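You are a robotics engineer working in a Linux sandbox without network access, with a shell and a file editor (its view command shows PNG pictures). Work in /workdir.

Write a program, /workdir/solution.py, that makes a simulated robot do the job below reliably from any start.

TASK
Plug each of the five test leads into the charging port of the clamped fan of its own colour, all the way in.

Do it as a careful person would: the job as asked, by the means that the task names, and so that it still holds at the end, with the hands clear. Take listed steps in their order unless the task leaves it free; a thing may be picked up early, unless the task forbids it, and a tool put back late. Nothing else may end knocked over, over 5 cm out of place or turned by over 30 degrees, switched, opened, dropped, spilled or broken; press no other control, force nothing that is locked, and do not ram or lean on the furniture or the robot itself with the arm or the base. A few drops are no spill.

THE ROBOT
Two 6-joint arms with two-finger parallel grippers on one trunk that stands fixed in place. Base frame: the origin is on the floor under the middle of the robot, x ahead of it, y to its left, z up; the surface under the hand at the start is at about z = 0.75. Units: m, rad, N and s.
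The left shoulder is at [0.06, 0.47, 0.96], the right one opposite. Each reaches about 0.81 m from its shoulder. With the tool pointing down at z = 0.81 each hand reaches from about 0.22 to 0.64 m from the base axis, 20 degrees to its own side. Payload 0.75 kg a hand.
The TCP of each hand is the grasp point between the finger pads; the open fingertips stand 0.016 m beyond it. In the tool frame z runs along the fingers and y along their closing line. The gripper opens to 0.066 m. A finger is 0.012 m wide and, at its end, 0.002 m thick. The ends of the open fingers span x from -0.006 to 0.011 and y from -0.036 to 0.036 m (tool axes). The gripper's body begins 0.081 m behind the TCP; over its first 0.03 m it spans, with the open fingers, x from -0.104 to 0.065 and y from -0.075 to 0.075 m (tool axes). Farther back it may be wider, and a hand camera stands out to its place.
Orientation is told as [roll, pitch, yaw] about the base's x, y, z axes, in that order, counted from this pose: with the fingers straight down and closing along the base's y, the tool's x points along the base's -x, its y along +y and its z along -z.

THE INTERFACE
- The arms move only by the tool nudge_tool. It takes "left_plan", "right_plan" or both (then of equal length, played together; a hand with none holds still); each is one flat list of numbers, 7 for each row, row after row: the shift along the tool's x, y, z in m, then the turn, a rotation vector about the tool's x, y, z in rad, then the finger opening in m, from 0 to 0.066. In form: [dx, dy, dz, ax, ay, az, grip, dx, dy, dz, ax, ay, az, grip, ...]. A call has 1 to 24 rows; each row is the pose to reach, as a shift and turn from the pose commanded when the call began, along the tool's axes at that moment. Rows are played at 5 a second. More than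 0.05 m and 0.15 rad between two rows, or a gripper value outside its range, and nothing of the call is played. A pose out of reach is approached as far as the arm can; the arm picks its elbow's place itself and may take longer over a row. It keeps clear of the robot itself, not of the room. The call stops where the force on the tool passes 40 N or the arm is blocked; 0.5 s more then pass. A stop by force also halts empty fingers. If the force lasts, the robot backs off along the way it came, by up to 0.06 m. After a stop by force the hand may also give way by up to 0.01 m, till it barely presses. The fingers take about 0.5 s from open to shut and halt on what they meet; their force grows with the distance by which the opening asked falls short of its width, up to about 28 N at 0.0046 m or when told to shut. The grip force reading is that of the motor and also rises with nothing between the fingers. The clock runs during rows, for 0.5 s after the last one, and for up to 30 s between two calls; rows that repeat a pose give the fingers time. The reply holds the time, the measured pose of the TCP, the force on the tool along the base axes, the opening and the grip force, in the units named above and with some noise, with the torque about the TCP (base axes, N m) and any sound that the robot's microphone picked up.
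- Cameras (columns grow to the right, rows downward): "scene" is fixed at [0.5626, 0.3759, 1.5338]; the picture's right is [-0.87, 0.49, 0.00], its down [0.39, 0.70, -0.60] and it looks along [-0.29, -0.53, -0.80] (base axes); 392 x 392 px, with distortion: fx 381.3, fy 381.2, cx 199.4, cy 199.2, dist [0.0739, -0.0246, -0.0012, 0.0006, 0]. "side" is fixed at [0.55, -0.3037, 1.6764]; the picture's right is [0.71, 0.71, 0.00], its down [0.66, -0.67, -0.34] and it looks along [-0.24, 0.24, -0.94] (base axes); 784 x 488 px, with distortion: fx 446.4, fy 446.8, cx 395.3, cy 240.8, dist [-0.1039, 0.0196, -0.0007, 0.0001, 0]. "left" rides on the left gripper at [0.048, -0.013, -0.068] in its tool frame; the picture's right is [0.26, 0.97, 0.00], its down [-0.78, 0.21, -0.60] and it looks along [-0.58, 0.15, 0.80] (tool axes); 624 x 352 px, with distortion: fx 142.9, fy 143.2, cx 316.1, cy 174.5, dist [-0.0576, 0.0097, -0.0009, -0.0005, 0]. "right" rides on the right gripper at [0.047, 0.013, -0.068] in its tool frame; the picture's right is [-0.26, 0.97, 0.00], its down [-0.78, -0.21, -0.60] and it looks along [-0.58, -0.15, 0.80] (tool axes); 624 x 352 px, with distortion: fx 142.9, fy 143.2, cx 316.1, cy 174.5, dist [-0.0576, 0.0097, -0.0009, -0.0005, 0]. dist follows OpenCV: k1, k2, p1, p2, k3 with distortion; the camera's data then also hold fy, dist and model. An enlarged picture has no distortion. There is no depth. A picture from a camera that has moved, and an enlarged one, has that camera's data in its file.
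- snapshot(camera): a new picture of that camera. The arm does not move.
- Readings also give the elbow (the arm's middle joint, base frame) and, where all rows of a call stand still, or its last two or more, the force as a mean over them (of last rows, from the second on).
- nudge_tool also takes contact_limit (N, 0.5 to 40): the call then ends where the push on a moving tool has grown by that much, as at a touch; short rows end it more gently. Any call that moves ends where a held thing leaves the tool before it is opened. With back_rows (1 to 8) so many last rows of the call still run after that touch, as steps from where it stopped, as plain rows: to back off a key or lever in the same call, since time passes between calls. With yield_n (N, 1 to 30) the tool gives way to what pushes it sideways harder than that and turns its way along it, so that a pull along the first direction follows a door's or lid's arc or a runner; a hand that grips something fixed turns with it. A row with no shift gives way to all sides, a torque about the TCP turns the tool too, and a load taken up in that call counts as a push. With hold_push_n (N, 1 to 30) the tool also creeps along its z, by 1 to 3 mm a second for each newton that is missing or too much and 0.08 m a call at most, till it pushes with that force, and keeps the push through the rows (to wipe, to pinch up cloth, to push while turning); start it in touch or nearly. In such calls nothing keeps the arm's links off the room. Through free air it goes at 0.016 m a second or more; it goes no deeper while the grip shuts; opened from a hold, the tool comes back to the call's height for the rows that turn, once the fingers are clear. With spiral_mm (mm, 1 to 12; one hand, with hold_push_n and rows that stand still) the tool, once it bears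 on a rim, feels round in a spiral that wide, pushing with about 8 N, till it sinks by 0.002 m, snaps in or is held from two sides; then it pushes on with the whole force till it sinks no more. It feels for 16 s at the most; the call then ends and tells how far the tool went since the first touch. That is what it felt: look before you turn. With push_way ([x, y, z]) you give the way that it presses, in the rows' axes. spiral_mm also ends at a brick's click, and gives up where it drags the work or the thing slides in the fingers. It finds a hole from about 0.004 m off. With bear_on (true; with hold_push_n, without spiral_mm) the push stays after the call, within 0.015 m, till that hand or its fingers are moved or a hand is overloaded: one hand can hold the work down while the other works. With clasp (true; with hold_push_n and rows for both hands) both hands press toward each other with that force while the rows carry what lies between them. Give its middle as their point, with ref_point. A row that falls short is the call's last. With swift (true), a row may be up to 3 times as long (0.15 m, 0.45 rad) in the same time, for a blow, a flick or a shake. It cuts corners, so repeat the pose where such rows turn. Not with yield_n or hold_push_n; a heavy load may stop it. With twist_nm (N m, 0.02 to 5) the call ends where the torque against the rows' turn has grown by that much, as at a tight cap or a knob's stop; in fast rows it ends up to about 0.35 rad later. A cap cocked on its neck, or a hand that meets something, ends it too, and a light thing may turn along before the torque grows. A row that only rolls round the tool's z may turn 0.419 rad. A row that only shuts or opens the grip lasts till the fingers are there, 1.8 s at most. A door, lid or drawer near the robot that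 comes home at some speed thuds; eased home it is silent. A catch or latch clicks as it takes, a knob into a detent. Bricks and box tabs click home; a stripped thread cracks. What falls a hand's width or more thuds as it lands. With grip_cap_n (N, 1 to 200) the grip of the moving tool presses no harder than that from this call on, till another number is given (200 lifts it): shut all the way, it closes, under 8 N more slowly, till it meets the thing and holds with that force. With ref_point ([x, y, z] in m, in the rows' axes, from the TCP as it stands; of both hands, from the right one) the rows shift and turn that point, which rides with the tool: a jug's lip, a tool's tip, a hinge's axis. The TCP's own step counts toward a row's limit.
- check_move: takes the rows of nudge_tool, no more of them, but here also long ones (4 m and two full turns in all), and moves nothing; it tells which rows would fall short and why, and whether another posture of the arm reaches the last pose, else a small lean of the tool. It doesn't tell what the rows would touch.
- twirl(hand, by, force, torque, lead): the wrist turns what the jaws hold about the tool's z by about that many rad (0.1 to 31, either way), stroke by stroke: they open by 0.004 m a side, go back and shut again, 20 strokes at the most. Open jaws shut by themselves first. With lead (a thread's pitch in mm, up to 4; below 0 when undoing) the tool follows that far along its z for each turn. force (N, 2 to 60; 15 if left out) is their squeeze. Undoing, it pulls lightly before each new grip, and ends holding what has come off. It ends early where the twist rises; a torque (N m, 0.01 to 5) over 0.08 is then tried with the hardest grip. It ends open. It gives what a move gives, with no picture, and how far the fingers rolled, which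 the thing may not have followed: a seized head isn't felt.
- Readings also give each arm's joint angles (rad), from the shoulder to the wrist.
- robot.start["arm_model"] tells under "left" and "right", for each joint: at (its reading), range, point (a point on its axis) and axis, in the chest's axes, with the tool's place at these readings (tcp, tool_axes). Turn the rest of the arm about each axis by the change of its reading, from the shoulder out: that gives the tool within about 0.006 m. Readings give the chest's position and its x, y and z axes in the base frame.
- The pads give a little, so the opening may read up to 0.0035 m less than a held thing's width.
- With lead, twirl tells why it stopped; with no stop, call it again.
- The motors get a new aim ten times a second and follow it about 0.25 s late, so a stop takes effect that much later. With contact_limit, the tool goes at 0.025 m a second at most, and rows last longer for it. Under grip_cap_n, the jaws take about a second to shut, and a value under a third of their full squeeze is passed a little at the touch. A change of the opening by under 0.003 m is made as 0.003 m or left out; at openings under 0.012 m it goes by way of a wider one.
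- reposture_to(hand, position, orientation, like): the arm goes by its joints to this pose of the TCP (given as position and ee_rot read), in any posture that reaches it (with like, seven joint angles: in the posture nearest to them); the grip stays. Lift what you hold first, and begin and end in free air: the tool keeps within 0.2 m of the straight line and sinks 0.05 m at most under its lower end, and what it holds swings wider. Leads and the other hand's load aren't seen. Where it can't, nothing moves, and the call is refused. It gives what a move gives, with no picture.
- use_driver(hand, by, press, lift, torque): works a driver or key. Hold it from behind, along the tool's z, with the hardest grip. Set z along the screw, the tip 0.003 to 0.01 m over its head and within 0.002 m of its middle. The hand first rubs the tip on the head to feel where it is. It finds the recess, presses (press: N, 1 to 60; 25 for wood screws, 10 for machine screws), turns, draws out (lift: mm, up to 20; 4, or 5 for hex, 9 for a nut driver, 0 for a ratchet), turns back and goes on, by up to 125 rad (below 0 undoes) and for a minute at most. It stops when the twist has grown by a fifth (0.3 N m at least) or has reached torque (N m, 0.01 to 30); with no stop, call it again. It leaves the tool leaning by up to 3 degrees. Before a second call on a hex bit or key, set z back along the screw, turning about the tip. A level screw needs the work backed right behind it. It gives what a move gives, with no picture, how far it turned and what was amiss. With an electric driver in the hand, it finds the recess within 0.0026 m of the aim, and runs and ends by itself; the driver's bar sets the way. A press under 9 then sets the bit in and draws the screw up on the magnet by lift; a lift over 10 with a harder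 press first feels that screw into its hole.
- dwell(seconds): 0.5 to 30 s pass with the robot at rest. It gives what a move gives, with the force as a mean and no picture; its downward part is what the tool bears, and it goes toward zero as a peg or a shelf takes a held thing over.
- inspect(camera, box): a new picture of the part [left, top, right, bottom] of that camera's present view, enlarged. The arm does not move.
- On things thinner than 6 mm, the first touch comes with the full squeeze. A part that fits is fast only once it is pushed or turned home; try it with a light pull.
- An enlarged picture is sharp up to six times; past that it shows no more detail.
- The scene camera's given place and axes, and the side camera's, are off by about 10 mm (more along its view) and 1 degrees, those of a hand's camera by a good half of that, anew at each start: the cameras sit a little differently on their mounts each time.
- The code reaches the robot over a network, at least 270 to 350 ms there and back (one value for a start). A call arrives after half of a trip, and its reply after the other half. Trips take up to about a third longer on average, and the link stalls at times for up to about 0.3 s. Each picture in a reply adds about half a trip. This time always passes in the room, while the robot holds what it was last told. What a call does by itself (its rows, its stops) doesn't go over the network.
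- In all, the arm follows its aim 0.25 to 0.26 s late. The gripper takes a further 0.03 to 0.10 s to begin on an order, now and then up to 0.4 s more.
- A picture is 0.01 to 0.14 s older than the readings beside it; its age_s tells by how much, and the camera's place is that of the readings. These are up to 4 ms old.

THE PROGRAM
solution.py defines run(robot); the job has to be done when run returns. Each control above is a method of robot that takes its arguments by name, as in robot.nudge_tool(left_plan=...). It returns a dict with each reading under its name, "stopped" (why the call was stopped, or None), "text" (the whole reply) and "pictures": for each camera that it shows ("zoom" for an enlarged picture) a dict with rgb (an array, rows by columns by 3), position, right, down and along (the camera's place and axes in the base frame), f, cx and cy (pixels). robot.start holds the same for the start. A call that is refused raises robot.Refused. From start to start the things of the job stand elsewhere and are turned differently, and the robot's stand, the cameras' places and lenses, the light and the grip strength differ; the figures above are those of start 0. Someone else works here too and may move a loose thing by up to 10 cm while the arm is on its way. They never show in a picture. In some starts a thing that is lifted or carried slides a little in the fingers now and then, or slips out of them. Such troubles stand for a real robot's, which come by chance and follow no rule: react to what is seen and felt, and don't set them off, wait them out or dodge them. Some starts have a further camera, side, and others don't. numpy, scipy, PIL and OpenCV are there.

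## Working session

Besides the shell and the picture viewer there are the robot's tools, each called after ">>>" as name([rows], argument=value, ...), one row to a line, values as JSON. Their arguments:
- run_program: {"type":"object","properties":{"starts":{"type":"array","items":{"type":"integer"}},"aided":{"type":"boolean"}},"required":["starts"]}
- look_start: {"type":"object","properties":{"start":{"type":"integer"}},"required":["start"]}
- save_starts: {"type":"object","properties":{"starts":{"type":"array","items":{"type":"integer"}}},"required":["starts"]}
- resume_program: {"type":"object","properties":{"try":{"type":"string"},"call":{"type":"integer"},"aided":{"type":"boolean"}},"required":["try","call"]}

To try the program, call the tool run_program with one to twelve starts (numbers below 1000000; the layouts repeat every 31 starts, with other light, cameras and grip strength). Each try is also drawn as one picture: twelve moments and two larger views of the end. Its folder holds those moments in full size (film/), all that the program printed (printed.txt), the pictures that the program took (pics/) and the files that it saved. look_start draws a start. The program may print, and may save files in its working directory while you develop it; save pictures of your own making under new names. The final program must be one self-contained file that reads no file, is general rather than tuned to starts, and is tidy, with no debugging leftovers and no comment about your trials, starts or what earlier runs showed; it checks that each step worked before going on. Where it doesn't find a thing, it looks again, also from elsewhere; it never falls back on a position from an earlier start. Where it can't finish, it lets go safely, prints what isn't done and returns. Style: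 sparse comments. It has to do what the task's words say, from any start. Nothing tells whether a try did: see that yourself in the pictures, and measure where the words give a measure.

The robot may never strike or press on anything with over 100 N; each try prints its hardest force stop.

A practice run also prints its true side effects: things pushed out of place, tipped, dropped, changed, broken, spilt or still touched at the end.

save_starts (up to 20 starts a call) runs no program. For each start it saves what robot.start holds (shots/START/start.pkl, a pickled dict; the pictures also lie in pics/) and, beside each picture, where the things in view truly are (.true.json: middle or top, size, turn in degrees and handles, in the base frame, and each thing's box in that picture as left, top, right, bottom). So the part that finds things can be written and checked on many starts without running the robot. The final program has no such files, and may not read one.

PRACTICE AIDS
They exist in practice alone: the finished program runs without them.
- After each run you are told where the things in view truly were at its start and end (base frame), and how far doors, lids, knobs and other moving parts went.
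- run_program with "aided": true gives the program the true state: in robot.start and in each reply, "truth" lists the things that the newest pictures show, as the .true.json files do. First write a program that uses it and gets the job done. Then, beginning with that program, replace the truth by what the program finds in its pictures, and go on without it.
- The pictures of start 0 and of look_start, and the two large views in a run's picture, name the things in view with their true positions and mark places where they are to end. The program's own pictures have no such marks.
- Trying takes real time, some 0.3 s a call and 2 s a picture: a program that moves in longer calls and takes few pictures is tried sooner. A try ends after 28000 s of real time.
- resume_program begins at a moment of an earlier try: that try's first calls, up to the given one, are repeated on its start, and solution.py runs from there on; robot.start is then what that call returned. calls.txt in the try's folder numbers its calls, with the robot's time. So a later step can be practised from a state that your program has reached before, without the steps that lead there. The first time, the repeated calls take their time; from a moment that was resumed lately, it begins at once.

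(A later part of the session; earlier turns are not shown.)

```bash
cd /workdir && cp old/solution_052.py solution.py && wc -l solution.py src/*.py && ./brief.sh 054 | head -150
```

```text
  1529 solution.py
   207 src/a_geom.py
   228 src/b_arm.py
    45 src/c_port.py
    72 src/d_survey.py
   185 src/e_plug.py
   157 src/f_find.py
   367 src/g_hand.py
   285 src/h_job.py
  3075 total
== 054_start405
F[(0.49), (0.48), (0.49)] left 7/7 F[(1.0)] right 8/8 
70:yellow r0.35 mv L0.94 P(1,0,2 w11.3) H0.95 
92:blue r0.35 in L0.95 P(0,-1,1 w11.3) H0.97 H0.95 OK(8.6,-0.3,0.5) Sbl0.91/0.8 
133:white r0.35 in L0.91 P(-0,1,2 w11.3) H0.91 H0.92 OK(7.4,-0.5,0.4) Swh0.93/0.7 
173:pink l0.35 mv L0.98 
  189 ! set_grip  stopped in row 1 (left hand): the force on the tool passed its limit at 40 N (the readings are fro
 P(-1,-3,4 w11.3) H0.45[dx-3 dz2 p6] 
202:black l0.35 in L0.94 P(-0,-5,4 w11.3) H0.35[dx5 dz0 p151] H0.46[dx-10 dz6 p-106] FAIL(-5.3,-3.1,-0.9) H0.36 FAIL(-5.8,-4.0,-1.2) H0.41 FAIL(-6.5,-4.1,-1.7) H0.38 FAIL(-5.6,-2.4,-1.3) H0.36 FAIL(-5.5,-4.3,-1.4) H0.45 FAIL(-3.2,-2.2,0.3) H0.39 FAIL(-1.2,-0.3,-1.4) H0.43 FAIL(0.1,-1.2,0.2) H0.56[dx-2 dz-9 p343] FAIL(1.0,1.0,-0.7) H0.79[dx0 dz3 p-158] OK(8.0,0.8,-0.5) Sbl0.84/0.9 
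423:pink l0.35 in sightFalse[-0.7-1.2] L1.0 P(0,-3,4 w11.3) H0.36[dx-3 dz1 p260] H0.36 FAIL(-0.1,1.1,-1.2) H0.39 FAIL(-0.5,-0.3,-0.8) H0.42[dx6 dz-4 p180] 
  479 TROUBLE pink the plug sits badly in the fingers 
  493 ! travel left hand out of reach, approached as far as the arm can: row 2 (row 2: the arm would meet the robot'
 
  494 ! travel left hand out of reach, approached as far as the arm can: row 1 (row 1: the arm would meet the robot'
 
  495 ! travel left hand out of reach, approached as far as the arm can: row 1 (row 1: the arm would meet the robot'
 
  496 ! travel left hand out of reach, approached as far as the arm can: row 1 (row 1: the arm would meet the robot'
 
  497 ! travel left hand out of reach, approached as far as the arm can: row 1 (row 1: the arm would meet the robot'
 
  498 ! travel left hand out of reach, approached as far as the arm can: row 1 (row 1: the arm would meet the robot'
 
501:yellow r0.35 in L0.92 P(-1,-1,1 w11.3) H0.96 H0.91 OK(7.2,0.1,-0.3) Sye0.96/0.2 
542:pink l0.35 in L0.75 P(-0,-4,4 w11.3) H0.28[dx5 dz-3 p336] H0.27[dx5 dz-3 p323] FAIL(-0.3,-0.2,-0.2) H0.29[dx7 dz1 p139] FAIL(-4.2,-2.9,-0.7) H0.31[dx9 dz-2 p171] FAIL(-4.2,-3.3,-0.7) H0.36[dx8 dz-4 p456] 
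  630 TROUBLE pink the plug sits badly in the fingers 
  635 ! steer left hand out of reach, approached as far as the arm can: row 3 (row 3: the arm would meet the robot's
 
  636 ! steer left hand out of reach, approached as far as the arm can: row 1 (row 1: the arm would meet the robot's
 
  637 ! relax left hand out of reach, approached as far as the arm can: row 1 (row 1: the arm would meet the robot's
 
  638 ! relax left hand out of reach, approached as far as the arm can: row 1 (row 1: the arm would meet the robot's
 
  639 ! relax left hand out of reach, approached as far as the arm can: row 1 (row 1: the arm would meet the robot's
 
  640 ! relax left hand out of reach, approached as far as the arm can: row 1 (row 1: the arm would meet the robot's
 
  642 ! let_go left hand out of reach, approached as far as the arm can: row 1 (row 1: the arm would meet the robot'
 
  644 ! travel left hand out of reach, approached as far as the arm can: row 1 (row 1: the arm would meet the robot'
 
  645 ! travel left hand out of reach, approached as far as the arm can: row 1 (row 1: the arm would meet the robot'
 
  646 ! travel left hand out of reach, approached as far as the arm can: row 1 (row 1: the arm would meet the robot'
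 
  647 ! travel left hand out of reach, approached as far as the arm can: row 1 (row 1: the arm would meet the robot'
 
  648 ! travel left hand out of reach, approached as far as the arm can: row 1 (row 1: the arm would meet the robot'
 
  649 ! travel left hand out of reach, approached as far as the arm can: row 1 (row 1: the arm would meet the robot'
 
652:pink l0.55 in L0.94 P(-1,-4,4 w11.3) H0.3[dx3 dz-0 p295] H0.31[dx3 dz1 p202] FAIL(-2.3,-1.7,-0.5) H0.31[dx-4 dz10 p-162] FAIL(-2.3,-0.6,-0.8) H0.38[dx1 dz7 p-197] FAIL(0.8,-0.8,0.4) H0.37 FAIL(1.9,-0.3,0.1) H0.48 OK(6.8,-0.0,-0.0) Spi0.84/0.5 Spi0.86/0.5 Sbl0.79/0.5 Sye0.93/0.7 Swh0.9/0.3 Sbl0.87/0.8
== 054_start432
F[(1.0)] left 6/6 F[(0.98)] right 9/9 
76:yellow r0.35 mv L0.9 P(1,1,2 w11.4) H0.95 
99:blue r0.35 in L0.93 P(-1,0,0 w11.2) H0.92 H0.92 OK(7.4,-0.3,0.5) Sbl0.92/0.8 
138:white r0.35 in L0.91 P(-0,0,1 w11.2) H0.81 H0.83 OK(7.2,-0.4,0.4) Swh0.92/0.3 
175:pink r0.35 mv L0.94 P(0,-1,1 w11.2) H0.88 
198:black r0.35 in L0.91 P(0,-0,1 w11.2) H0.74 H0.89 OK(8.5,-0.5,0.5) Sbl0.85/1.1 
236:pink r0.65 in sightFalse[-0.5-0.6] L0.95 P(-0,0,1 w11.3) H0.99 H0.93 
  253 TROUBLE pink the plug sits badly in the fingers 
265:yellow r0.45 in L0.94 P(-0,0,1 w11.2) H0.86 H0.88 OK(7.5,-0.4,-0.1) Sye0.92/0.2 
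304:pink l0.35 in L0.87 P(-0,-2,2 w11.3) H0.8 H0.75 OK(7.8,0.6,0.2) Spi0.87/0.8 Spi0.89/0.9 Sbl0.85/0.6 Sye0.91/0.3 Swh0.89/0.3 Sbl0.91/0.1
```

```bash
cd /workdir && cat src/a_geom.py src/b_arm.py
```

```text
"""Plugs five coloured test leads into the charging ports of the clamped fans of the same colour.

Each arm first calibrates itself on its own fingers and on the row of ports. The plugs are then taken one by one,
measured in the fingers, pushed until they snap, and checked by eye; at the end all five are checked once more."""
import contextlib
import copy
import itertools
import re

import cv2
import numpy as np
from scipy.optimize import linear_sum_assignment
from scipy.spatial.transform import Rotation

X, Y, Z = np.eye(3)
FINGERS_DOWN = np.diag([-1.0, 1.0, -1.0])

# The robot. Stiffness (N m per rad) and play (rad) are given for each joint that moves.
JOINTS = [0, 1, 3, 4, 5, 6]
STIFFNESS = np.array([75, 230, 170, 50, 120, 10.0])
PLAY = np.array([0.0043, 0.011, 0.006, 0.001, 0.0005, 0.003])
WRIST_DRIFT = 0.00126
OPEN, RELEASE = 0.066, 0.028
REACH = 0.975
FINGERTIP = np.array([0.0025, 0, 0.016])
CAMERA_CORNER, PEDESTAL = (0.065, 0, -0.081), (0.182, 0.838)
PALM = [(x, y, -0.081) for x in np.linspace(-0.104, 0.065, 12) for y in np.linspace(-0.075, 0.075, 11)]
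TABLE, CLEAR_HEIGHT = 0.75, 0.88
PITCH = -0.35
# Where to aim at a port, push after push, in mm to the left of and above its middle.
AIMS = [(0, 0)] * 3 + [(0.7, 0), (-0.7, 0), (0, 0.8), (0, -0.8), (0, 0), (1.3, 0), (-1.3, 0), (0, 1.5), (0, -1.5)]

# Sizes of the equipment.
PORT_HALF, PORT_RIM = np.array([0.0048, 0.00185]), 0.00073
PORT_HEIGHT, PORT_PITCH = 0.0665, 0.08
MOUTH, ENTERED = 0.0003, 0.003
HANDLE = np.array([0.1, 0.042, 0.032])
TIP, TIP_CHAMFER = np.array([0.0065, 0.0083, 0.0026]), np.array([0.00186, 0.00084, 0.00084])
BODY, BODY_ROUND = np.array([0.024, 0.0125, 0.0085]), 0.002
RELIEF = 0.007
PLUG_MIDDLE = -(TIP[0] + BODY[0] / 2) * X
LYING = BODY[2] / 2 - PORT_HEIGHT
GROMMET, CORD = np.array([0.05, 0.02, -0.0585]), 0.225
SPOT_X = -0.056

# The redness and blueness of the mat and the fingers; each colour's lowest and highest redness, blueness, brightness.
MAT, FINGER_TINT = (-0.23, -0.125), np.array([-0.05, 0, -0.02])
COLOURS = {"pink": [(0.1, -0.17, -0.7), (1.5, 0.17, 3)],
           "yellow": [(-0.07, -4, -0.6), (0.7, -0.28, 3)],
           "blue": [(-1.5, 0.11, -0.45), (-0.07, 1.5, 3)],
           "white": [(-0.1, -0.1, 0.2), (0.1, 0.1, 3)],
           "black": [(-0.11, -0.06, -1.8), (0.1, 0.16, 0.0)]}
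TINTED = ("pink", "yellow", "blue")


# ---------------------------------------------------------------- geometry

def turn(vector):
    return cv2.Rodrigues(np.asarray(vector, float))[0]


def pose(rotation=np.eye(3), position=(0, 0, 0)):
    T = np.eye(4)
    T[:3, :3], T[:3, 3] = rotation, position
    return T


def twist(v):
    return pose(turn(v[3:6]), v[:3])


def inverse(T):
    return pose(T[:3, :3].T, -T[:3, :3].T @ T[:3, 3])


def apply(T, points):
    return np.asarray(points, float) @ T[:3, :3].T + T[:3, 3]


def difference(A, B):
    """Shift and turn, in base axes, from pose A to pose B."""
    return np.r_[B[:3, 3] - A[:3, 3], Rotation.from_matrix(B[:3, :3] @ A[:3, :3].T).as_rotvec()]


def moved(T, step):
    return pose(turn(step[3:6]) @ T[:3, :3] if len(step) > 3 else T[:3, :3], T[:3, 3] + step[:3])


def heading(T):
    return np.arctan2(T[1, 0], T[0, 0])


def norm(v):
    return float(np.linalg.norm(v))


def attitude(pitch, yaw=0.0):
    return turn(yaw * Z) @ turn(pitch * Y) @ FINGERS_DOWN


def grid(*axes):
    return np.array(list(itertools.product(*axes)))


def span(reach, step):
    return np.arange(-round(reach / step), round(reach / step) + 1) * step


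def fit(residuals, x, mean, sigma, rounds=5, soft=2.0):
    """Robust Gauss-Newton fit with a Gaussian prior. Returns the estimate and its covariance."""
    x, sigma = np.array(x, float), np.asarray(sigma, float)
    for _ in range(rounds):
        r = residuals(x)
        J = np.array([residuals(x + 1e-3 * step) - r for step in np.diag(sigma)]).T * 1e3
        weights = 1 / (1 + (r / soft) ** 2)
        information = J.T @ (weights[:, None] * J) + np.eye(len(x))
        x -= sigma * np.linalg.solve(information, J.T @ (weights * r) + (x - mean) / sigma)
    return x, np.linalg.inv(information) * np.outer(sigma, sigma)


class View:
    """A picture, its lens, and the camera's pose as the motors read it."""

    def __init__(self, picture):
        self.rgb = np.asarray(picture["rgb"], np.float32)
        self.f = np.array([picture["f"], picture.get("fy", picture["f"])], float)
        self.c = np.array([picture["cx"], picture["cy"]], float)
        self.dist = picture.get("dist")
        axes = np.array([picture["right"], picture["down"], picture["along"]], float).T
        self.read = pose(Rotation.from_matrix(axes).as_matrix(), picture["position"])
        self.size = np.array(self.rgb.shape[1::-1])

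    def project(self, points):
        """Pixels of points given in the camera's frame."""
        xy = points[..., :2] / np.maximum(points[..., 2:], 1e-4)
        if self.dist is not None:
            k1, k2, p1, p2 = self.dist[:4]
            x, y = xy[..., 0], xy[..., 1]
            r2 = np.minimum(x * x + y * y, 9.0)
            k = 1 + k1 * r2 + k2 * r2 * r2
            xy = np.stack([x * k + 2 * p1 * x * y + p2 * (r2 + 2 * x * x),
                           y * k + p1 * (r2 + 2 * y * y) + 2 * p2 * x * y], -1)
        return xy * self.f + self.c

    def at(self, joints, width):
        """This lens with the arm in another posture."""
        view = copy.copy(self)
        view.joints, view.width = joints, width
        return view

    def holds(self, uv, margin=0):
        return np.all((uv >= margin) & (uv <= self.size - 1 - margin), -1)

    def sample(self, uv, image=None):
        uv = np.asarray(uv, np.float32)
        return cv2.remap(self.rgb if image is None else image, uv[..., 0], uv[..., 1], cv2.INTER_LINEAR,
                         borderMode=cv2.BORDER_REPLICATE)


def hull(uv):
    return cv2.convexHull(uv.astype(np.float32), returnPoints=False).ravel()


def depth_in(polygon, uv):
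    """How far each pixel lies inside a convex polygon; negative outside."""
    edges = np.roll(polygon, -1, 0) - polygon
    normals = np.stack([-edges[:, 1], edges[:, 0]], 1) / (np.linalg.norm(edges, axis=1)[:, None] + 1e-9)
    normals *= np.sign(((polygon.mean(0) - polygon) * normals).sum(1))[:, None]
    return (uv @ normals.T - (polygon * normals).sum(1)).min(-1)


def outline(view, corners, spacing):
    """Points along the silhouette of a convex solid: mixing weights of its corners, and outward normals."""
    uv = view.project(corners)
    ring = hull(uv)
    ends = np.roll(ring, -1)
    lengths = np.linalg.norm(uv[ends] - uv[ring], axis=1)
    stations = np.r_[0, np.cumsum(lengths)]
    along = np.arange(spacing / 2, stations[-1], spacing)
    edge = np.searchsorted(stations, along) - 1
    share = (along - stations[edge]) / lengths[edge]
    a, b = ring[edge], ends[edge]
    share = share / corners[b, 2] / (share / corners[b, 2] + (1 - share) / corners[a, 2])
    weights = np.zeros((len(along), len(corners)))
    weights[np.arange(len(along)), a] = 1 - share
    weights[np.arange(len(along)), b] = share
    tangents = (uv[b] - uv[a]) / lengths[edge, None]
    normals = np.stack([tangents[:, 1], -tangents[:, 0]], 1)
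    normals *= np.sign(((uv[a] - uv[ring].mean(0)) * normals).sum(1))[:, None]
    return weights, normals


def profiles(view, image, uv, normals, reach, width=2):
    """Image values along each normal at half-pixel steps, averaged a little along the edge."""
    offsets = np.arange(-reach, reach + 0.01, 0.5)
    line = uv[:, None] + offsets[:, None] * normals[:, None]
    tangents = normals[:, None, ::-1] * [1, -1]
    return offsets, np.mean([view.sample(line + t * tangents, image) for t in range(-width, width + 1)], 0)


def peaks(offsets, strength):
    """Sub-sample place and height of the highest value in each row."""
    rows = np.arange(len(strength))
    best = np.clip(strength.argmax(1), 1, len(offsets) - 2)
    left, mid, right = (strength[rows, best + k] for k in (-1, 0, 1))
    shift = np.clip(0.5 * (left - right) / np.minimum(left - 2 * mid + right, -1e-9), -1, 1)
    return offsets[best] + shift * (offsets[1] - offsets[0]), mid


# ---------------------------------------------------------------- arms

class Chain:
    """Kinematics of one arm."""

    def __init__(self, start, side):
        model = start["arm_model"][side]
        chest = np.array(start["chest position"], float)
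        self.rest, self.ranges = np.array(model["at"])[JOINTS], np.array(model["range"])[JOINTS]
        self.points = np.array(model["point"])[JOINTS] + chest
        self.axes = np.array([axis / norm(axis) for axis in np.array(model["axis"])[JOINTS]])
        self.home = pose(Rotation.from_matrix(np.transpose(model["tool_axes"])).as_matrix(), model["tcp"] + chest)

    def stretch(self, tool):
        """The wrist's distance from the shoulder at this pose, as a share of the arm's full length."""
        shoulder, elbow, wrist = self.points[[1, 2, 4]]
        length = norm(elbow - shoulder) + norm(wrist - elbow)
        return norm(apply(tool @ inverse(self.home), wrist) - shoulder) / length

    def wrist_allows(self, tool):
        """Whether this pose leaves the wrist's joints well within their ranges."""
        joints = self.solve(tool, self.rest)
        return np.all(((joints > self.ranges[:, 0] + 0.4) & (joints < self.ranges[:, 1] - 0.4))[3:])

    def links(self, joints):
        frames = [np.eye(4)]
        for axis, point, angle in zip(self.axes, self.points, joints - self.rest):
            R = turn(axis * angle)
            frames.append(frames[-1] @ pose(R, point - R @ point))
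        return frames

    def tool(self, joints):
        return self.links(joints)[-1] @ self.home

    def jacobian(self, joints, point=(0, 0, 0)):
        """Motion of a point of the tool, and the tool's turn, for each joint."""
        frames = self.links(joints)
        axes = np.array([T[:3, :3] @ axis for T, axis in zip(frames, self.axes)])
        pivots = np.array([apply(T, p) for T, p in zip(frames, self.points)])
        return np.vstack([np.cross(axes, apply(frames[-1] @ self.home, point) - pivots).T, axes.T])

    def solve(self, target, joints):
        joints = np.array(joints, float)
        for _ in range(40):
            error = difference(self.tool(joints), target)
            if np.abs(error).max() < 1e-6:
                break
            J = self.jacobian(joints)
            step = np.linalg.solve(J.T @ J + 1e-7 * np.eye(6), J.T @ error)
            joints += step * min(1, 0.3 / np.abs(step).max())
        return joints


class Arm:
    """An arm and its camera. `read` and `aim` are as the motors have them; all other poses are calibrated."""

    def __init__(self, robot, side):
        self.robot, self.side = robot, side
        self.sign = 1 if side == "left" else -1
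        self.chain = Chain(robot.start, side)
        self.offsets = np.zeros(6)
        self.take(robot.start)
        self.aim, self.grip = self.read, OPEN
        self.followed, self.sag, self.load = self.joints, np.zeros(6), np.zeros(6)
        self.sounds, self.short = "", None
        self.lens = View(robot.start["pictures"][side])
        self.mount = inverse(self.read) @ self.lens.read
        self.mounts_read = [self.mount]
        self.cast = colour_cast(self.lens.at(self.joints, self.width), self.mount)

    def take(self, reply):
        side = self.side
        self.read = pose(Rotation.from_euler("xyz", reply[side + "_ee_rot"]).as_matrix() @ FINGERS_DOWN,
                         reply[side + "_position"])
        self.joints = self.chain.solve(self.read, np.array(reply[side + "_joint angles"])[JOINTS])
        self.width = reply[side + "_width"]

    @property
    def tool(self):
        return self.chain.tool(self.joints + self.offsets)

    def camera(self, view=None):
        return self.chain.tool((self.joints if view is None else view.joints) + self.offsets) @ self.mount

    def joints_for(self, target):
        return self.chain.solve(target, self.joints + self.offsets) - self.offsets

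    def rows(self, aims):
        steps = [difference(np.eye(4), inverse(self.aim) @ T) for T in aims]
        return {self.side + "_plan": [float(x) for step in steps for x in (*step, self.grip)]}

    def play(self, aims, trust=1.0):
        """Commands the poses in turn, passing over any that are out of reach. False if the arm was stopped.

        Also tracks where play alone would leave the joints, and by how much they sag from there."""
        while aims:
            lead = self.path(aims[:1], 0.04)[:-1]
            part = (lead + aims)[:24]
            reply = self.robot.nudge_tool(**self.rows(part))
            self.take(reply)
            self.sounds += "".join(line for line in reply["text"].splitlines() if line.startswith("heard"))
            self.short = short = re.search(r"out of reach.*?row (\d+)", reply["text"])
            if short or reply["stopped"]:
                self.aim, self.followed, self.load = self.read, self.joints, np.zeros(6)
            else:
                for self.aim in part[-5:]:
                    commanded = self.chain.solve(self.aim, self.joints)
                    self.followed = np.clip(self.followed, commanded - PLAY, commanded + PLAY)
                self.sag += trust * (self.followed - self.joints - self.load - self.sag)
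            if reply["stopped"]:
                return False
            aims = aims[max(1, (int(short[1]) if short else 24) - len(lead)):]
        return True

    def path(self, aims, pace):
        poses, last = [], self.aim
        for aim in aims:
            step = difference(last, aim)
            count = int(max(norm(step[:3]) / pace, norm(step[3:]) / min(0.12, 8 * pace))) + 1
            poses += [moved(last, step * k / count) for k in range(1, count + 1)]
            last = aim
        return poses

    def go(self, *targets, pace=0.035, rest=0):
        poses = self.path([self.chain.tool(self.joints_for(T)) for T in targets], pace)
        return self.play(poses + poses[-1:] * rest)

    def steer(self, target):
        """One short, exact step."""
        goal = self.joints_for(target)
        aim = self.chain.tool(goal + self.sag + self.load + PLAY * np.clip((goal - self.joints) / 0.001, -1, 1))
        poses = self.path([aim], 0.004)
        return self.play(poses + poses[-1:], 0.5)

    def add_push(self, point, way, newtons):
        """Makes the next steps push with a point of the tool, without bending the soft joints aside.

        Once the first joint is near its limit, further force goes straight away from the shoulder."""
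        if abs(self.sag[0] + self.load[0]) > 0.098:
            way = (apply(self.tool, point) - self.chain.points[1]) * [1, 1, 0]
        torques = self.chain.jacobian(self.joints + self.offsets, point)[:3].T @ way / norm(way) * newtons
        self.load += torques / STIFFNESS

    def drift(self, newtons):
        """How far the reading moves aside under such a push; this grows with the error of the wrist's bend."""
        return WRIST_DRIFT * self.sign * self.offsets[4] * newtons * Y

    def relax(self):
        self.load = np.zeros(6)
        self.play(self.path([self.chain.tool(self.joints + self.sag)], 0.008), 0.0)

        self.grip = opening
        if not self.play([self.aim] * 2, 0.0):
            self.play([self.aim] * 2, 0.0)

    def look(self, at=None, zoom=6.0):
        """A picture; enlarged around the point `at` if one is given."""
        if at is None:
            reply = self.robot.snapshot(camera=self.side)
        else:
            half = self.lens.size / zoom / 2
            middle = np.clip(self.lens.project(apply(inverse(self.camera()), at)), half, self.lens.size - half)
            corner = np.round(middle - half)
            box = np.r_[corner, np.minimum(corner + np.round(2 * half), self.lens.size)]
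            reply = self.robot.inspect(camera=self.side, box=[int(edge) for edge in box])
        view = View(next(iter(reply["pictures"].values())))
        view.rgb = balanced(view.rgb, self.cast)
        self.mounts_read.append(inverse(self.read) @ view.read)
        mount = np.median(self.mounts_read, 0)
        mount[:3, :3] = Rotation.from_matrix(mount[:3, :3]).as_matrix()
        view.joints = self.chain.solve(view.read @ inverse(mount), self.joints)
        view.width = self.width
        return view


# ---------------------------------------------------------------- fingers

def finger(width, sign, length=0.03):
    """Corners of the end of a finger, in the tool's frame."""
    tip = np.array([[0.005, 0, 0], [-0.005, 0, 0], [0.005, 0.0016, 0], [-0.005, 0.0016, 0]])
    taper = np.array([[0.194, 0.096, -1], [-0.351, 0.096, -1], [0.194, 0.45, -1], [-0.351, 0.45, -1]])
    return (np.vstack([tip, tip + length * taper]) + FINGERTIP + [0, width / 2, 0]) * [1, sign, 1]


def finger_edges(view, mount, spacing):
    """Points of the fingertips' silhouettes in the tool's frame, and their normals in the picture."""
    points, normals = [], []
    for sign in (-1, 1):
        corners = finger(view.width, sign)
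        weights, outward = outline(view, apply(inverse(mount), corners), spacing)
        near_tip = (weights @ corners)[:, 2] > FINGERTIP[2] - 0.022
        points.append((weights @ corners)[near_tip])
        normals.append(outward[near_tip])
    return np.vstack(points), np.vstack(normals)


def fit_mount(views, nominal):
    """The camera's true place on the hand, from the fingers' outlines, and the share of them that fits."""
    images = [np.sqrt(view.rgb[..., 1]) for view in views]
    shifts = grid(span(0.01, 0.001), span(0.01, 0.001), span(0.021, 0.003))
    scores = np.zeros(len(shifts))
    for view, image in zip(views, images):
        points, normals = finger_edges(view, nominal, 10)
        uv = view.project(apply(inverse(nominal), points) - shifts[:, None])
        blurred = cv2.GaussianBlur(image, (0, 0), 2.5)
        step = view.sample(uv + 5 * normals, blurred) - view.sample(uv - 5 * normals, blurred)
        scores += (np.maximum(np.clip(step, 0, 1.5), np.clip(-step, 0, 1.0)) * view.holds(uv, 5)).sum(1)
    x = np.r_[shifts[scores.argmax()], 0, 0, 0]
    for reach in (10, 5, 3):
        edges = []
        for view, image in zip(views, images):
            points, normals = finger_edges(view, nominal @ twist(x), 4)
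            uv = view.project(apply(inverse(nominal @ twist(x)), points))
            offsets, values = profiles(view, cv2.GaussianBlur(image, (0, 0), 0.8), uv, normals, reach)
            slope = np.gradient(values, axis=1)
            found = uv + peaks(offsets, np.maximum(slope, -0.6 * slope))[0][:, None] * normals
            seen = view.holds(uv, reach)
            edges.append((view, points[seen], normals[seen], found[seen]))

        def residuals(x):
            T = inverse(nominal @ twist(x))
            return np.concatenate([((v.project(apply(T, p)) - uv) * n).sum(1) for v, p, n, uv in edges])

        x, _ = fit(residuals, x, 0, [0.004, 0.004, 0.008, 0.007, 0.007, 0.007], soft=reach / 4)
    return nominal @ twist(x), np.mean(np.abs(residuals(x)) < 1)
```

```bash
cd /workdir && cat src/c_port.py src/d_survey.py src/e_plug.py src/f_find.py
```

```text
# ---------------------------------------------------------------- ports

def odd(size):
    return int(size / 2) * 2 + 1


def find_port(view, camera, search):
    """The pixel of a port, or None. The camera's pose is relative to where the port is expected."""
    step = 0.00015 if search < 0.008 else 0.00025
    n = int((search + 0.008) / step)
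    ys, zs = np.meshgrid(*[np.arange(-n, n + 1) * step] * 2)
    to_camera = inverse(camera)
    uv = view.project(apply(to_camera, ys[..., None] * Y + zs[..., None] * Z))
    grey = cv2.GaussianBlur(view.rgb.mean(2), (0, 0), 0.7)
    flat = view.sample(uv, grey)
    allowed = cv2.erode(view.holds(uv, 1).astype(np.uint8), np.ones((int(0.006 / step), int(0.012 / step)), np.uint8))
    allowed = (allowed > 0) & (np.hypot(ys, zs) <= search)
    best = (0.0,)
    for scale in (0.86, 0.93, 1.0, 1.07, 1.15) if search >= 0.008 else (1.0,):
        a, b = PORT_HALF * scale / step
        inner = np.log(cv2.blur(flat ** 2, (odd(1.8 * a), odd(1.5 * b))) ** 0.5 + 12)
        rim = PORT_RIM * scale / step
        level = np.log(cv2.blur(flat, (odd(1.8 * a), odd(0.6 * rim))) + 12)
        upright = np.log(cv2.blur(flat, (odd(0.6 * rim), odd(1.5 * b))) + 12)
        sides = [np.roll(level, s * round(b + rim / 2), 0) for s in (-1, 1)]
        sides += [np.roll(upright, s * round(a + rim / 2), 1) for s in (-1, 1)]
        score = np.where(allowed, 0.7 * np.min(sides, 0) + 0.3 * np.mean(sides, 0) - inner, 0)
        row, column = np.unravel_index(score.argmax(), score.shape)
        best = max(best, (score[row, column], row, column, a, b))
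    if best[0] < 0.42:
        return None
    row, column, a, b = best[1:]
    middle, half = np.array([column, row], float), np.array([a, b])
    for axis in (0, 1, 0, 1):
        lo, hi = np.round(middle[1 - axis] + np.array([-0.65, 0.65]) * half[1 - axis]).astype(int)
        slope = np.gradient((flat if axis == 0 else flat.T)[lo:hi + 1].mean(0))
        edges = []
        for sign in (-1, 1):
            around = sign * np.arange(-round(0.0007 / step), round(0.0005 / step) + 1)[::sign]
            near = round(middle[axis] + sign * half[axis]) + around
            edges.append(peaks(near.astype(float), sign * slope[np.clip(near, 0, 2 * n)][None])[0][0])
        middle[axis], half[axis] = np.mean(edges), (edges[1] - edges[0]) / 2
    return view.project(apply(to_camera, np.r_[0, (middle - n) * step]))


class Survey:
    """The row of ports as one arm sees it. Fitting it also calibrates that arm's joints and camera."""

    SIGMA = np.r_[0.02, 0.012, 0.012, 0.045, 0.035, 0.045, [0.0006] * 3, [0.002] * 3,
                  0.05, 0.05, 0.0004, 0.08, [0.0003] * 15]

    def __init__(self, arm, overview, ports):
        self.arm, self.mount = arm, arm.mount
        self.x = self.prior = np.r_[np.zeros(12), ports.mean(0), np.zeros(16)]
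        pixels = overview.project(apply(inverse(arm.camera(overview)), ports))
        self.sightings = [(overview, index, uv, 6.0) for index, uv in enumerate(pixels)]
        self.refit()

    @property
    def frame(self):
        """The fixture's frame: at the middle port, x into it, z up."""
        return pose(turn(self.x[15] * Z), self.x[12:15])

    def port(self, index, x=None):
        """A port's pose: x points into it, z up."""
        x = self.x if x is None else x
        offset = (index - 2) * PORT_PITCH * Y + x[16 + 3 * index:19 + 3 * index]
        return pose(turn(x[15] * Z), x[12:15]) @ pose(position=offset)

    def camera(self, view, x):
        return self.arm.chain.tool(view.joints + x[:6]) @ self.mount @ twist(x[6:12])

    def doubt(self, view, index):
        """How far from its expected place, within the fan's face, the port may appear in this view."""
        def seen(x):
            return apply(inverse(self.camera(view, x)), self.port(index, x)[:3, 3])

        camera = inverse(self.port(index)) @ self.camera(view, self.x)

        def on_face(x):
            ray = camera[:3, :3] @ seen(x)
            return (camera[:3, 3] - ray * camera[0, 3] / ray[0])[1:]

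        J = np.array([on_face(self.x + step) for step in 1e-6 * np.eye(len(self.x))]).T * 1e6
        return np.sqrt(np.linalg.eigvalsh(J @ self.covariance @ J.T).max())

    def hidden(self, view, index):
        camera = self.camera(view, self.x)
        rim = apply(self.port(index), [[0, y, z] for y in (-0.0065, 0, 0.0065) for z in (-0.003, 0.003)])
        uv = view.project(apply(inverse(camera), rim))
        return not (view.holds(uv) & clear_of(finger_shapes(view, self.arm.mount), uv, 0)).all()

    def sight(self, view, index):
        """Looks for a port in a view and takes it into the fit."""
        if not self.hidden(view, index):
            search = min(0.035, 0.0015 + 3 * self.doubt(view, index))
            found = find_port(view, inverse(self.port(index)) @ self.camera(view, self.x), search)
            if found is not None:
                self.sightings.append((view, index, found, 1.0))
                self.refit()

    def residuals(self, x):
        cameras = {id(view): inverse(self.camera(view, x)) for view, *_ in self.sightings}
        ports = [self.port(index, x)[:3, 3] for index in range(5)]
        return np.concatenate([(view.project(apply(cameras[id(view)], ports[index])) - uv) / noise
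                               for view, index, uv, noise in self.sightings])

    def refit(self):
        self.x, self.covariance = fit(self.residuals, self.x, self.prior, self.SIGMA, 1, soft=1000)
        self.x, self.covariance = fit(self.residuals, self.x, self.prior, self.SIGMA, 2, soft=3)
        self.arm.offsets, self.arm.mount = self.x[:6], self.mount @ twist(self.x[6:12])

    def agreeing(self):
        """How many close sightings the fit explains."""
        return int(np.sum(np.linalg.norm(self.residuals(self.x).reshape(-1, 2)[5:], axis=1) < 3))


# ---------------------------------------------------------------- plugs
# A plug's frame lies in the middle of its metal end, x pointing out of it, z across its flat side.

def plug_at(rotation, middle):
    return pose(rotation, middle) @ pose(position=-PLUG_MIDDLE)


def lying_at(x, y, yaw=0.0):
    """The pose, in the fixture's frame, of a plug flat on the table with its middle at this place."""
    return plug_at(turn(yaw * Z), (x, y, LYING))


def levelled(plug, share):
    """A plug's pose with only this share of its tilt."""
    roll, pitch, yaw = Rotation.from_matrix(plug[:3, :3]).as_euler("xyz")
    rotation = Rotation.from_euler("xyz", [np.clip(share * roll, -0.7, 0.7), share * pitch, yaw])
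    return plug_at(rotation.as_matrix(), apply(plug, PLUG_MIDDLE))


def plug_parts():
    """Corners of the body, the metal tip and the strain relief."""
    signs = grid((-1, 1), (-1, 1), (-1, 1))
    octant = np.array([v for v in itertools.product(range(5), repeat=3) if sum(v) == 4])
    rounded = BODY / 2 - BODY_ROUND + BODY_ROUND * octant / np.linalg.norm(octant, axis=1)[:, None]
    body = (signs[:, None] * rounded).reshape(-1, 3) + PLUG_MIDDLE
    section = signs[:4] * (Y + Z)
    tip = np.vstack([section * TIP / 2 - TIP[0] * X, section * TIP / 2 - TIP_CHAMFER[0] * X,
                     section * (TIP / 2 - TIP_CHAMFER)])
    angles = np.arange(16) * np.pi / 8
    ring = np.c_[np.zeros(16), np.cos(angles), np.sin(angles)]
    relief = np.vstack([ring * 0.003, ring * 0.00225 - RELIEF * X]) - (TIP[0] + BODY[0]) * X
    return body, tip, relief


def plug_edges(view, T, spacing):
    """Points of the visible outline of a plug at pose T in the camera's frame, and their normals in the picture."""
    parts = plug_parts()
    body, _, relief = (uv[hull(uv)] for uv in (view.project(apply(T, corners)) for corners in parts))
    edges = []
    for corners, cover in zip(parts, (relief, body, None)):
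        weights, normals = outline(view, apply(T, corners), spacing)
        points = weights @ corners
        if cover is None:
            keep = weights[:, :16].any(1) & weights[:, 16:].any(1)
        else:
            keep = depth_in(cover, view.project(apply(T, points))) < -0.0004 * view.f[0] / T[2, 3]
        edges.append(np.c_[points, normals][keep])
    return np.hsplit(np.vstack(edges), [3])


def clear_of(shapes, uv, margin):
    clear = np.ones(uv.shape[:-1], bool)
    for shape in shapes:
        clear &= depth_in(shape, uv) < -margin
    return clear


def colour_mask(view, colour):
    return likeness(tones(view.rgb, np.median(view.rgb[..., 1])), colour)


def search_plug(view, T, trials, blockers, colour, blur=0.2):
    """Of the trial twists of a plug about its middle, the one whose outline best fits the edges and the colour."""
    scale = view.f[0] / T[2, 3] / 1000
    image = cv2.GaussianBlur(np.dstack([np.sqrt(view.rgb), colour_mask(view, colour)]), (0, 0), blur * scale + 0.4)
    points, normals = plug_edges(view, T, 3.5 * blur * scale)
    turned = (points - PLUG_MIDDLE) @ Rotation.from_rotvec(trials[:, 3:]).as_matrix().transpose(0, 2, 1)
    uv = view.project(apply(T, turned + trials[:, None, :3] + PLUG_MIDDLE))
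    gap = (1.75 * blur * scale + 0.5) * normals
    step = view.sample(uv - gap, image) - view.sample(uv + gap, image)
    score = np.minimum(np.linalg.norm(step[..., :3], axis=2), 2.0) + 2 * step[..., 3]
    usable = view.holds(uv, 2) & clear_of(blockers, uv, 0.2 * scale)
    best = trials[np.where(usable, score, 1.0).mean(1).argmax()]
    return T @ pose(position=PLUG_MIDDLE) @ twist(best) @ pose(position=-PLUG_MIDDLE)


def fit_plug(view, T, expected, sigma, blockers):
    """Fits a plug's outline, starting at T. Poses are in the camera's frame; sigma is in the plug's.

    Returns the pose and the share of the outline that was found."""
    image = cv2.GaussianBlur(np.sqrt(view.rgb), (0, 0), 0.8)
    scale = view.f[0] / T[2, 3] / 1000
    middle = pose(position=PLUG_MIDDLE)
    x = difference(np.eye(4), inverse(expected @ middle) @ T @ middle)
    for reach in np.array([0.7, 0.5, 0.3, 0.2]) * scale + 1:
        points, normals = plug_edges(view, T, 0.2 * scale + 1)
        uv = view.project(apply(T, points))
        usable = view.holds(uv, reach) & clear_of(blockers, uv, 0.2 * scale)
        if usable.sum() < 20:
            return T, 0.0
        points, normals, uv = points[usable], normals[usable], uv[usable]
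        offsets, values = profiles(view, image, uv, normals, round(reach))
        shift, strength = peaks(offsets, np.linalg.norm(np.gradient(values, axis=1), axis=2))
        found = uv + shift[:, None] * normals
        trust = np.clip(strength / 0.2, 0, 1)

        def residuals(x):
            uv = view.project(apply(expected @ middle @ twist(x), points - PLUG_MIDDLE))
            return ((uv - found) * normals).sum(1) * trust / 2

        x, _ = fit(residuals, x, 0, sigma, 3, soft=max(0.35, reach / 10))
        T = expected @ middle @ twist(x) @ inverse(middle)
    return T, float(np.mean((np.abs(residuals(x)) < 0.5 * trust) & (trust > 0.4)))


def finger_shapes(view, mount, signs=(-1, 1)):
    shapes = [view.project(apply(inverse(mount), finger(view.width, sign, 0.055))) for sign in signs]
    return [uv[hull(uv)] for uv in shapes]


def plug_in_hand(view, mount, expected, colour):
    """The held plug's pose in the tool's frame, and the share of its outline that was found."""
    blockers = finger_shapes(view, mount, [np.sign(mount[1, 3])])
    T, sigma = inverse(mount) @ expected, [0.004, 0.0003, 0.002, 0.02, 0.15, 0.02]
    best, best_share = fit_plug(view, T, T, sigma, blockers)
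    margin = 0.03
    for pitches in np.split(span(0.7, 0.1), 3):
        trials = grid(span(0.0105, 0.0007), [0], span(0.0045, 0.0009), [0], pitches, [0])
        found, share = fit_plug(view, search_plug(view, T, trials, blockers, colour), T, sigma, blockers)
        if share > best_share + margin:
            best, best_share, margin = found, share, 0.0
    return mount @ best, best_share


def plug_in_port(view, camera, mount, home, colour):
    """The pose of a plug that is in its port, straight or askew, and the share of its outline that was found."""
    fingers, expected = finger_shapes(view, mount), inverse(camera) @ home
    straight = grid(span(0.0035, 0.0005) - 0.002, span(0.001, 0.0005), [0], [0], [0], [0])
    T = search_plug(view, expected, straight, fingers, colour)
    T, share = fit_plug(view, T, expected, [0.003, 0.0005, 0.0003, 0.02, 0.03, 0.02], fingers)
    if share < 0.6:
        askew = grid(span(0.0035, 0.0007) - 0.002, span(0.001, 0.001), [0], [0], span(0.2, 0.05), span(0.25, 0.025))
        askew[:, :3] += np.cross(askew[:, 3:], PLUG_MIDDLE)
        other = search_plug(view, expected, askew, fingers, colour)
        other, other_share = fit_plug(view, other, other, [0.003, 0.001, 0.001, 0.05, 0.05, 0.05], fingers)
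        if other_share > share + 0.15:
            T, share = other, other_share
    return camera @ T, share


def body_colours(view, T):
    """How much of a plug's body has each colour. Glare counts for the tint that shows around it."""
    uv = view.project(apply(T, plug_parts()[0]))
    inside = cv2.fillConvexPoly(np.zeros(view.rgb.shape[:2], np.uint8), np.round(uv[hull(uv)]).astype(np.int32), 1)
    tone = tones(view.rgb[inside > 0], np.median(view.rgb[..., 1]))
    shares = {colour: likeness(tone, colour).sum() / (len(tone) + 1) for colour in COLOURS}
    tint = max(TINTED, key=shares.get)
    glare = shares["white"] * np.clip((shares[tint] - 0.05) / 0.15, 0, 1)
    shares[tint] += glare
    shares["white"] -= glare
    return shares


def plug_on_table(view, camera, mount, guess, colour):
    """A loose plug's pose near the guess, and the share of its outline that was found.

    It may lie flat, be propped on a cord, or be held tilted by its own."""
    fingers, fits = finger_shapes(view, mount), []
    x, y, _ = apply(guess, PLUG_MIDDLE)
    rests = [(0, 0, [0]), (0, 0, [0.004, 0.01])]
    for roll, pitch in itertools.product((0, 0.5, -0.5, 1, -1), (0, 0.35, 0.7)):
        if roll or pitch:
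            rests.append((roll, pitch, 0.002 * abs(roll) + 0.014 * pitch + np.array([0, 0.005])))
    for roll, pitch, heights in rests:
        flat = len(heights) == 1
        tilt = Rotation.from_euler("xyz", [roll, pitch, 0]).as_matrix()
        coarse = grid(span(0.014, 0.002), span(0.014, 0.002), heights, [0], [0], span(0.45, 0.15))
        coarse = np.hstack([coarse[:, :3] @ tilt, coarse[:, 3:] @ tilt])
        fine = grid(span(0.003, 0.00075), span(0.0015, 0.00075), span(0 if flat else 0.002, 0.002), [0], [0],
                    span(0.12, 0.06))
        sigma = [0.003, 0.003, 0.0005, 0.02, 0.02, 0.1] if flat else [0.003, 0.003, 0.003, 0.15, 0.12, 0.1]
        for end in (0, np.pi):
            T = inverse(camera) @ plug_at(turn((heading(guess) + end) * Z) @ tilt, (x, y, LYING))
            T = search_plug(view, search_plug(view, T, coarse, fingers, colour, 0.5), fine, fingers, colour)
            for _ in range(1 if flat else 2):
                T, share = fit_plug(view, T, T, sigma, fingers)
            if flat or apply(camera @ T, PLUG_MIDDLE)[2] > LYING - 0.002:
                share *= min(1.0, 3 * body_colours(view, T)[colour] ** 2)
                fits.append((share - (0 if flat else 0.05), len(fits), T))
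        if max(fits)[0] > 0.8:
            break
    share, _, T = max(fits)
    return camera @ T, share


# ---------------------------------------------------------------- colours and overviews

def tones(rgb, level):
    """Logarithmic redness, blueness and brightness against the given level."""
    red, green, blue = np.moveaxis(np.log(rgb + 10), -1, 0)
    return np.stack([red - green, blue - green, green - np.log(level + 10)], -1)


def colour_cast(view, mount):
    """A camera's surplus of red, green and blue: roughly by the grey fingers, then by the green mat."""
    rgb, uv = cv2.blur(view.rgb, (3, 3)), np.indices(view.size).T
    grey = np.median(rgb[~clear_of(finger_shapes(view, mount), uv, -8)], 0) + 1
    rough = np.log(grey / grey[1]) - FINGER_TINT
    red, blue, bright = np.moveaxis(tones(balanced(rgb, rough), np.median(rgb[..., 1])), -1, 0)
    mat = (red + blue < -0.15) & (red < -0.04) & (blue < 0.03) & (bright > -0.3)
    if mat.mean() < 0.05:
        return rough
    return rough + [np.median(red[mat]) - MAT[0], 0, np.median(blue[mat]) - MAT[1]]


def balanced(rgb, cast):
    """The picture without its cast. An overexposed channel is taken to be as bright as any other."""
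    plain = rgb * np.exp(-cast)
    overexposed = np.clip((rgb - 240) / 12, 0, 1)
    return np.clip(plain + overexposed * (plain.max(-1, keepdims=True) - plain), 0, 255).astype(np.float32)


def likeness(tone, colour):
    low, high = COLOURS[colour]
    inside = np.minimum(tone - low, high - tone) / [0.08, 0.08, 0.25]
    return np.clip(inside + 0.5, 0, 1).prod(-1).astype(np.float32)


def top_view(view, camera, xs, ys, height):
    """The picture laid onto a level plane (rows along x), and the pixel that each point came from."""
    points = np.stack(np.broadcast_arrays(xs[:, None], ys, height), -1)
    seen = apply(inverse(camera), points)
    uv = view.project(seen)
    uv[seen[..., 2] < 0.3 * np.linalg.norm(seen, axis=-1)] = -9
    return view.sample(uv), uv


def find_fans(view, camera, mount, least):
    """The fans' colours from right to left and their ports' rough places; None if one scores below `least`."""
    step = 0.003
    xs, ys = np.arange(0.22, 0.72, step), np.arange(-0.42, 0.42, step)
    rgb, uv = top_view(view, camera, xs, ys, TABLE + PORT_HEIGHT + HANDLE[2] / 2)
    tone = tones(rgb, np.median(view.rgb[:view.size[1] // 3, :, 1]))
    visible = view.holds(uv) & clear_of(finger_shapes(view, mount), uv, 0)
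    maps = []
    for colour in COLOURS:
        like = likeness(tone, colour) * visible
        handle = cv2.blur(like, (8, 13), anchor=(4, 0))
        ahead = np.maximum(cv2.blur(like, (8, 6), anchor=(4, 5)), 1.5 * cv2.blur(like, (8, 24), anchor=(4, 23)))
        flanks = (np.roll(handle, 13, 1) + np.roll(handle, -13, 1)) / 2
        maps.append(np.maximum(handle - 0.5 * np.roll(ahead, 4, 0) - 0.5 * flanks, 0))
    maps = np.array(maps)
    near = np.array([cv2.dilate(m, np.ones((3, 3), np.uint8)) for m in maps])
    best = (0.0,)
    for scale, yaw in itertools.product(np.arange(0.8, 1.25, 0.06), np.arange(-0.36, 0.37, 0.06)):
        gap = np.array([-np.sin(yaw), np.cos(yaw)]) * scale * PORT_PITCH / step
        places = np.round(np.outer(np.arange(-2, 3), gap)).astype(int)
        stack = np.array([np.roll(near, -place, (1, 2)) for place in places])
        total = stack.max(0).sum(0) + stack.max(1).sum(0)
        middle = np.unravel_index(total.argmax(), total.shape)
        table = stack[:, :, middle[0], middle[1]]
        order = linear_sum_assignment(-table)[1]
        if table[range(5), order].sum() > best[0]:
            best = (table[range(5), order].sum(), table[range(5), order].min(), order, places + middle)
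    if best[0] == 0 or best[1] < least:
        return None
    ports = []
    for index, (row, column) in zip(*best[2:]):
        rows, columns = np.indices(maps[index].shape)
        weights = maps[index] ** 6 * (np.hypot(rows - row, columns - column) < 6)
        ports.append([np.average(xs[rows], weights=weights), np.average(ys[columns], weights=weights),
                      TABLE + PORT_HEIGHT])
    return [list(COLOURS)[index] for index in best[2]], np.array(ports)


class TableMap:
    """The table in front of the fans, from above, in the fixture's frame."""

    STEP = 0.0015

    def __init__(self, view, camera, mount, filled):
        self.xs, self.ys = np.arange(-0.21, 0.1, self.STEP), np.arange(-0.36, 0.36, self.STEP)
        height = 0.005 - PORT_HEIGHT
        rgb, uv = top_view(view, camera, self.xs, self.ys, height)
        points = np.stack(np.broadcast_arrays(self.xs[:, None], self.ys, height), -1)
        rays = points - camera[:3, 3]
        at_face = camera[:3, 3] - rays * camera[0, 3] / np.maximum(rays[..., :1], 1e-3)
        behind_fans = (points[..., 0] > 0) & (at_face[..., 2] > -0.019) & (np.abs(at_face[..., 1]) < 0.24)
        in_box = (points[..., 0] > GROMMET[0] - 0.003) & (np.abs(points[..., 1]) < 0.23)
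        in_tool = rays @ camera[:3, :3] @ mount[:3, :3].T
        edge = FINGERTIP + 0.008 * X - mount[:3, 3]
        behind_hand = in_tool[..., 0] * edge[2] < in_tool[..., 2] * edge[0]
        steep = -rays[..., 2] > 0.55 * np.linalg.norm(rays, axis=-1)
        self.seen = view.holds(uv) & steep & ~(behind_fans | in_box | behind_hand)
        at_ports = camera[:3, 3] - rays * camera[2, 3] / rays[..., 2:]
        for index in filled:
            self.seen &= (at_ports[..., 0] < -0.027) | (np.abs(at_ports[..., 1] - (index - 2) * PORT_PITCH) > 0.01)
        work = self.seen & (points[..., 0] > -0.12) & (np.abs(points[..., 1]) < 0.25)
        level = np.median(rgb[work, 1]) if work.any() else 128
        tone = tones(rgb, level)
        self.like = {colour: likeness(tone, colour) * self.seen for colour in COLOURS}
        table = cv2.medianBlur(rgb[..., 1].astype(np.uint8), 31)
        bright, not_green = tones(rgb, table)[..., 2] - 0.06, tone[..., :2].max(-1) + 0.13
        glare = np.clip(np.minimum(bright, not_green) / 0.08, 0, 1) * self.seen
        self.light = np.max([glare] + [self.like[colour] for colour in TINTED], 0)

    def shapes(self, mask, count):
        """Patches of a plug's shape, best first, as (score, row, column, yaw)."""
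        yaws, scores = np.arange(-8, 8) * np.pi / 16, []
        for yaw in yaws:
            body, *flanks = (cv2.filter2D(mask, -1, self.strip(yaw, 0.011, half, offset))
                             for offset, half in ((0, 0.0052), (-0.0125, 0.003), (0.0125, 0.003)))
            scores.append(body - 0.5 * np.max(flanks, 0) - 0.5 * np.mean(flanks, 0))
        score, best = np.max(scores, 0) - 0.25 * (self.xs[:, None] < -0.14), np.argmax(scores, 0)
        for _ in range(count):
            row, column = np.unravel_index(score.argmax(), score.shape)
            if score[row, column] > 0.3:
                yield score[row, column], row, column, yaws[best[row, column]]
            cv2.circle(score, (int(column), int(row)), 14, 0, -1)

    def strip(self, yaw, length, width, offset=0.0):
        xs, ys = np.mgrid[-14:15, -14:15] * self.STEP
        along, across = xs * np.cos(yaw) + ys * np.sin(yaw), ys * np.cos(yaw) - xs * np.sin(yaw)
        inside = (np.abs(along) < length) & (np.abs(across - offset) < width)
        return inside / inside.sum()

    def plugs(self, colours):
        """Likely plugs of these colours, as (score, colour, pose); a plug's direction may be reversed.

        Glare can turn a coloured plug white, so white counts a little for the other light colours too."""
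        if "black" in colours:
            for score, row, column, yaw in self.shapes(self.like["black"], 4):
                yield score, "black", lying_at(self.xs[row], self.ys[column], yaw)
        for score, row, column, yaw in self.shapes(self.light, 7):
            white, *tints = (cv2.filter2D(self.like[colour], -1, self.strip(yaw, 0.015, 0.008))[row, column]
                             for colour in ("white", *TINTED))
            signs = np.r_[0.065 * white, np.add(tints, 0.02 * white)] / (sum(tints) + 0.06 * white + 0.005)
            for colour, sign in zip(("white", *TINTED), signs):
                if colour in colours:
                    yield score * np.sqrt(np.clip(sign, 0, 1)), colour, lying_at(self.xs[row], self.ys[column], yaw)

    def cords(self):
        """How much of each colour (rows) leaves each grommet (columns)."""
        rows = (self.xs > GROMMET[0] - 0.04) & (self.xs < GROMMET[0] - 0.008)
        return np.array([[self.like[colour][rows][:, np.abs(self.ys - grommet(index)[1]) < 0.008].max(1).mean()
                          for index in range(5)] for colour in COLOURS])


def grommet(index):
    return GROMMET + (index - 2) * PORT_PITCH * Y
```

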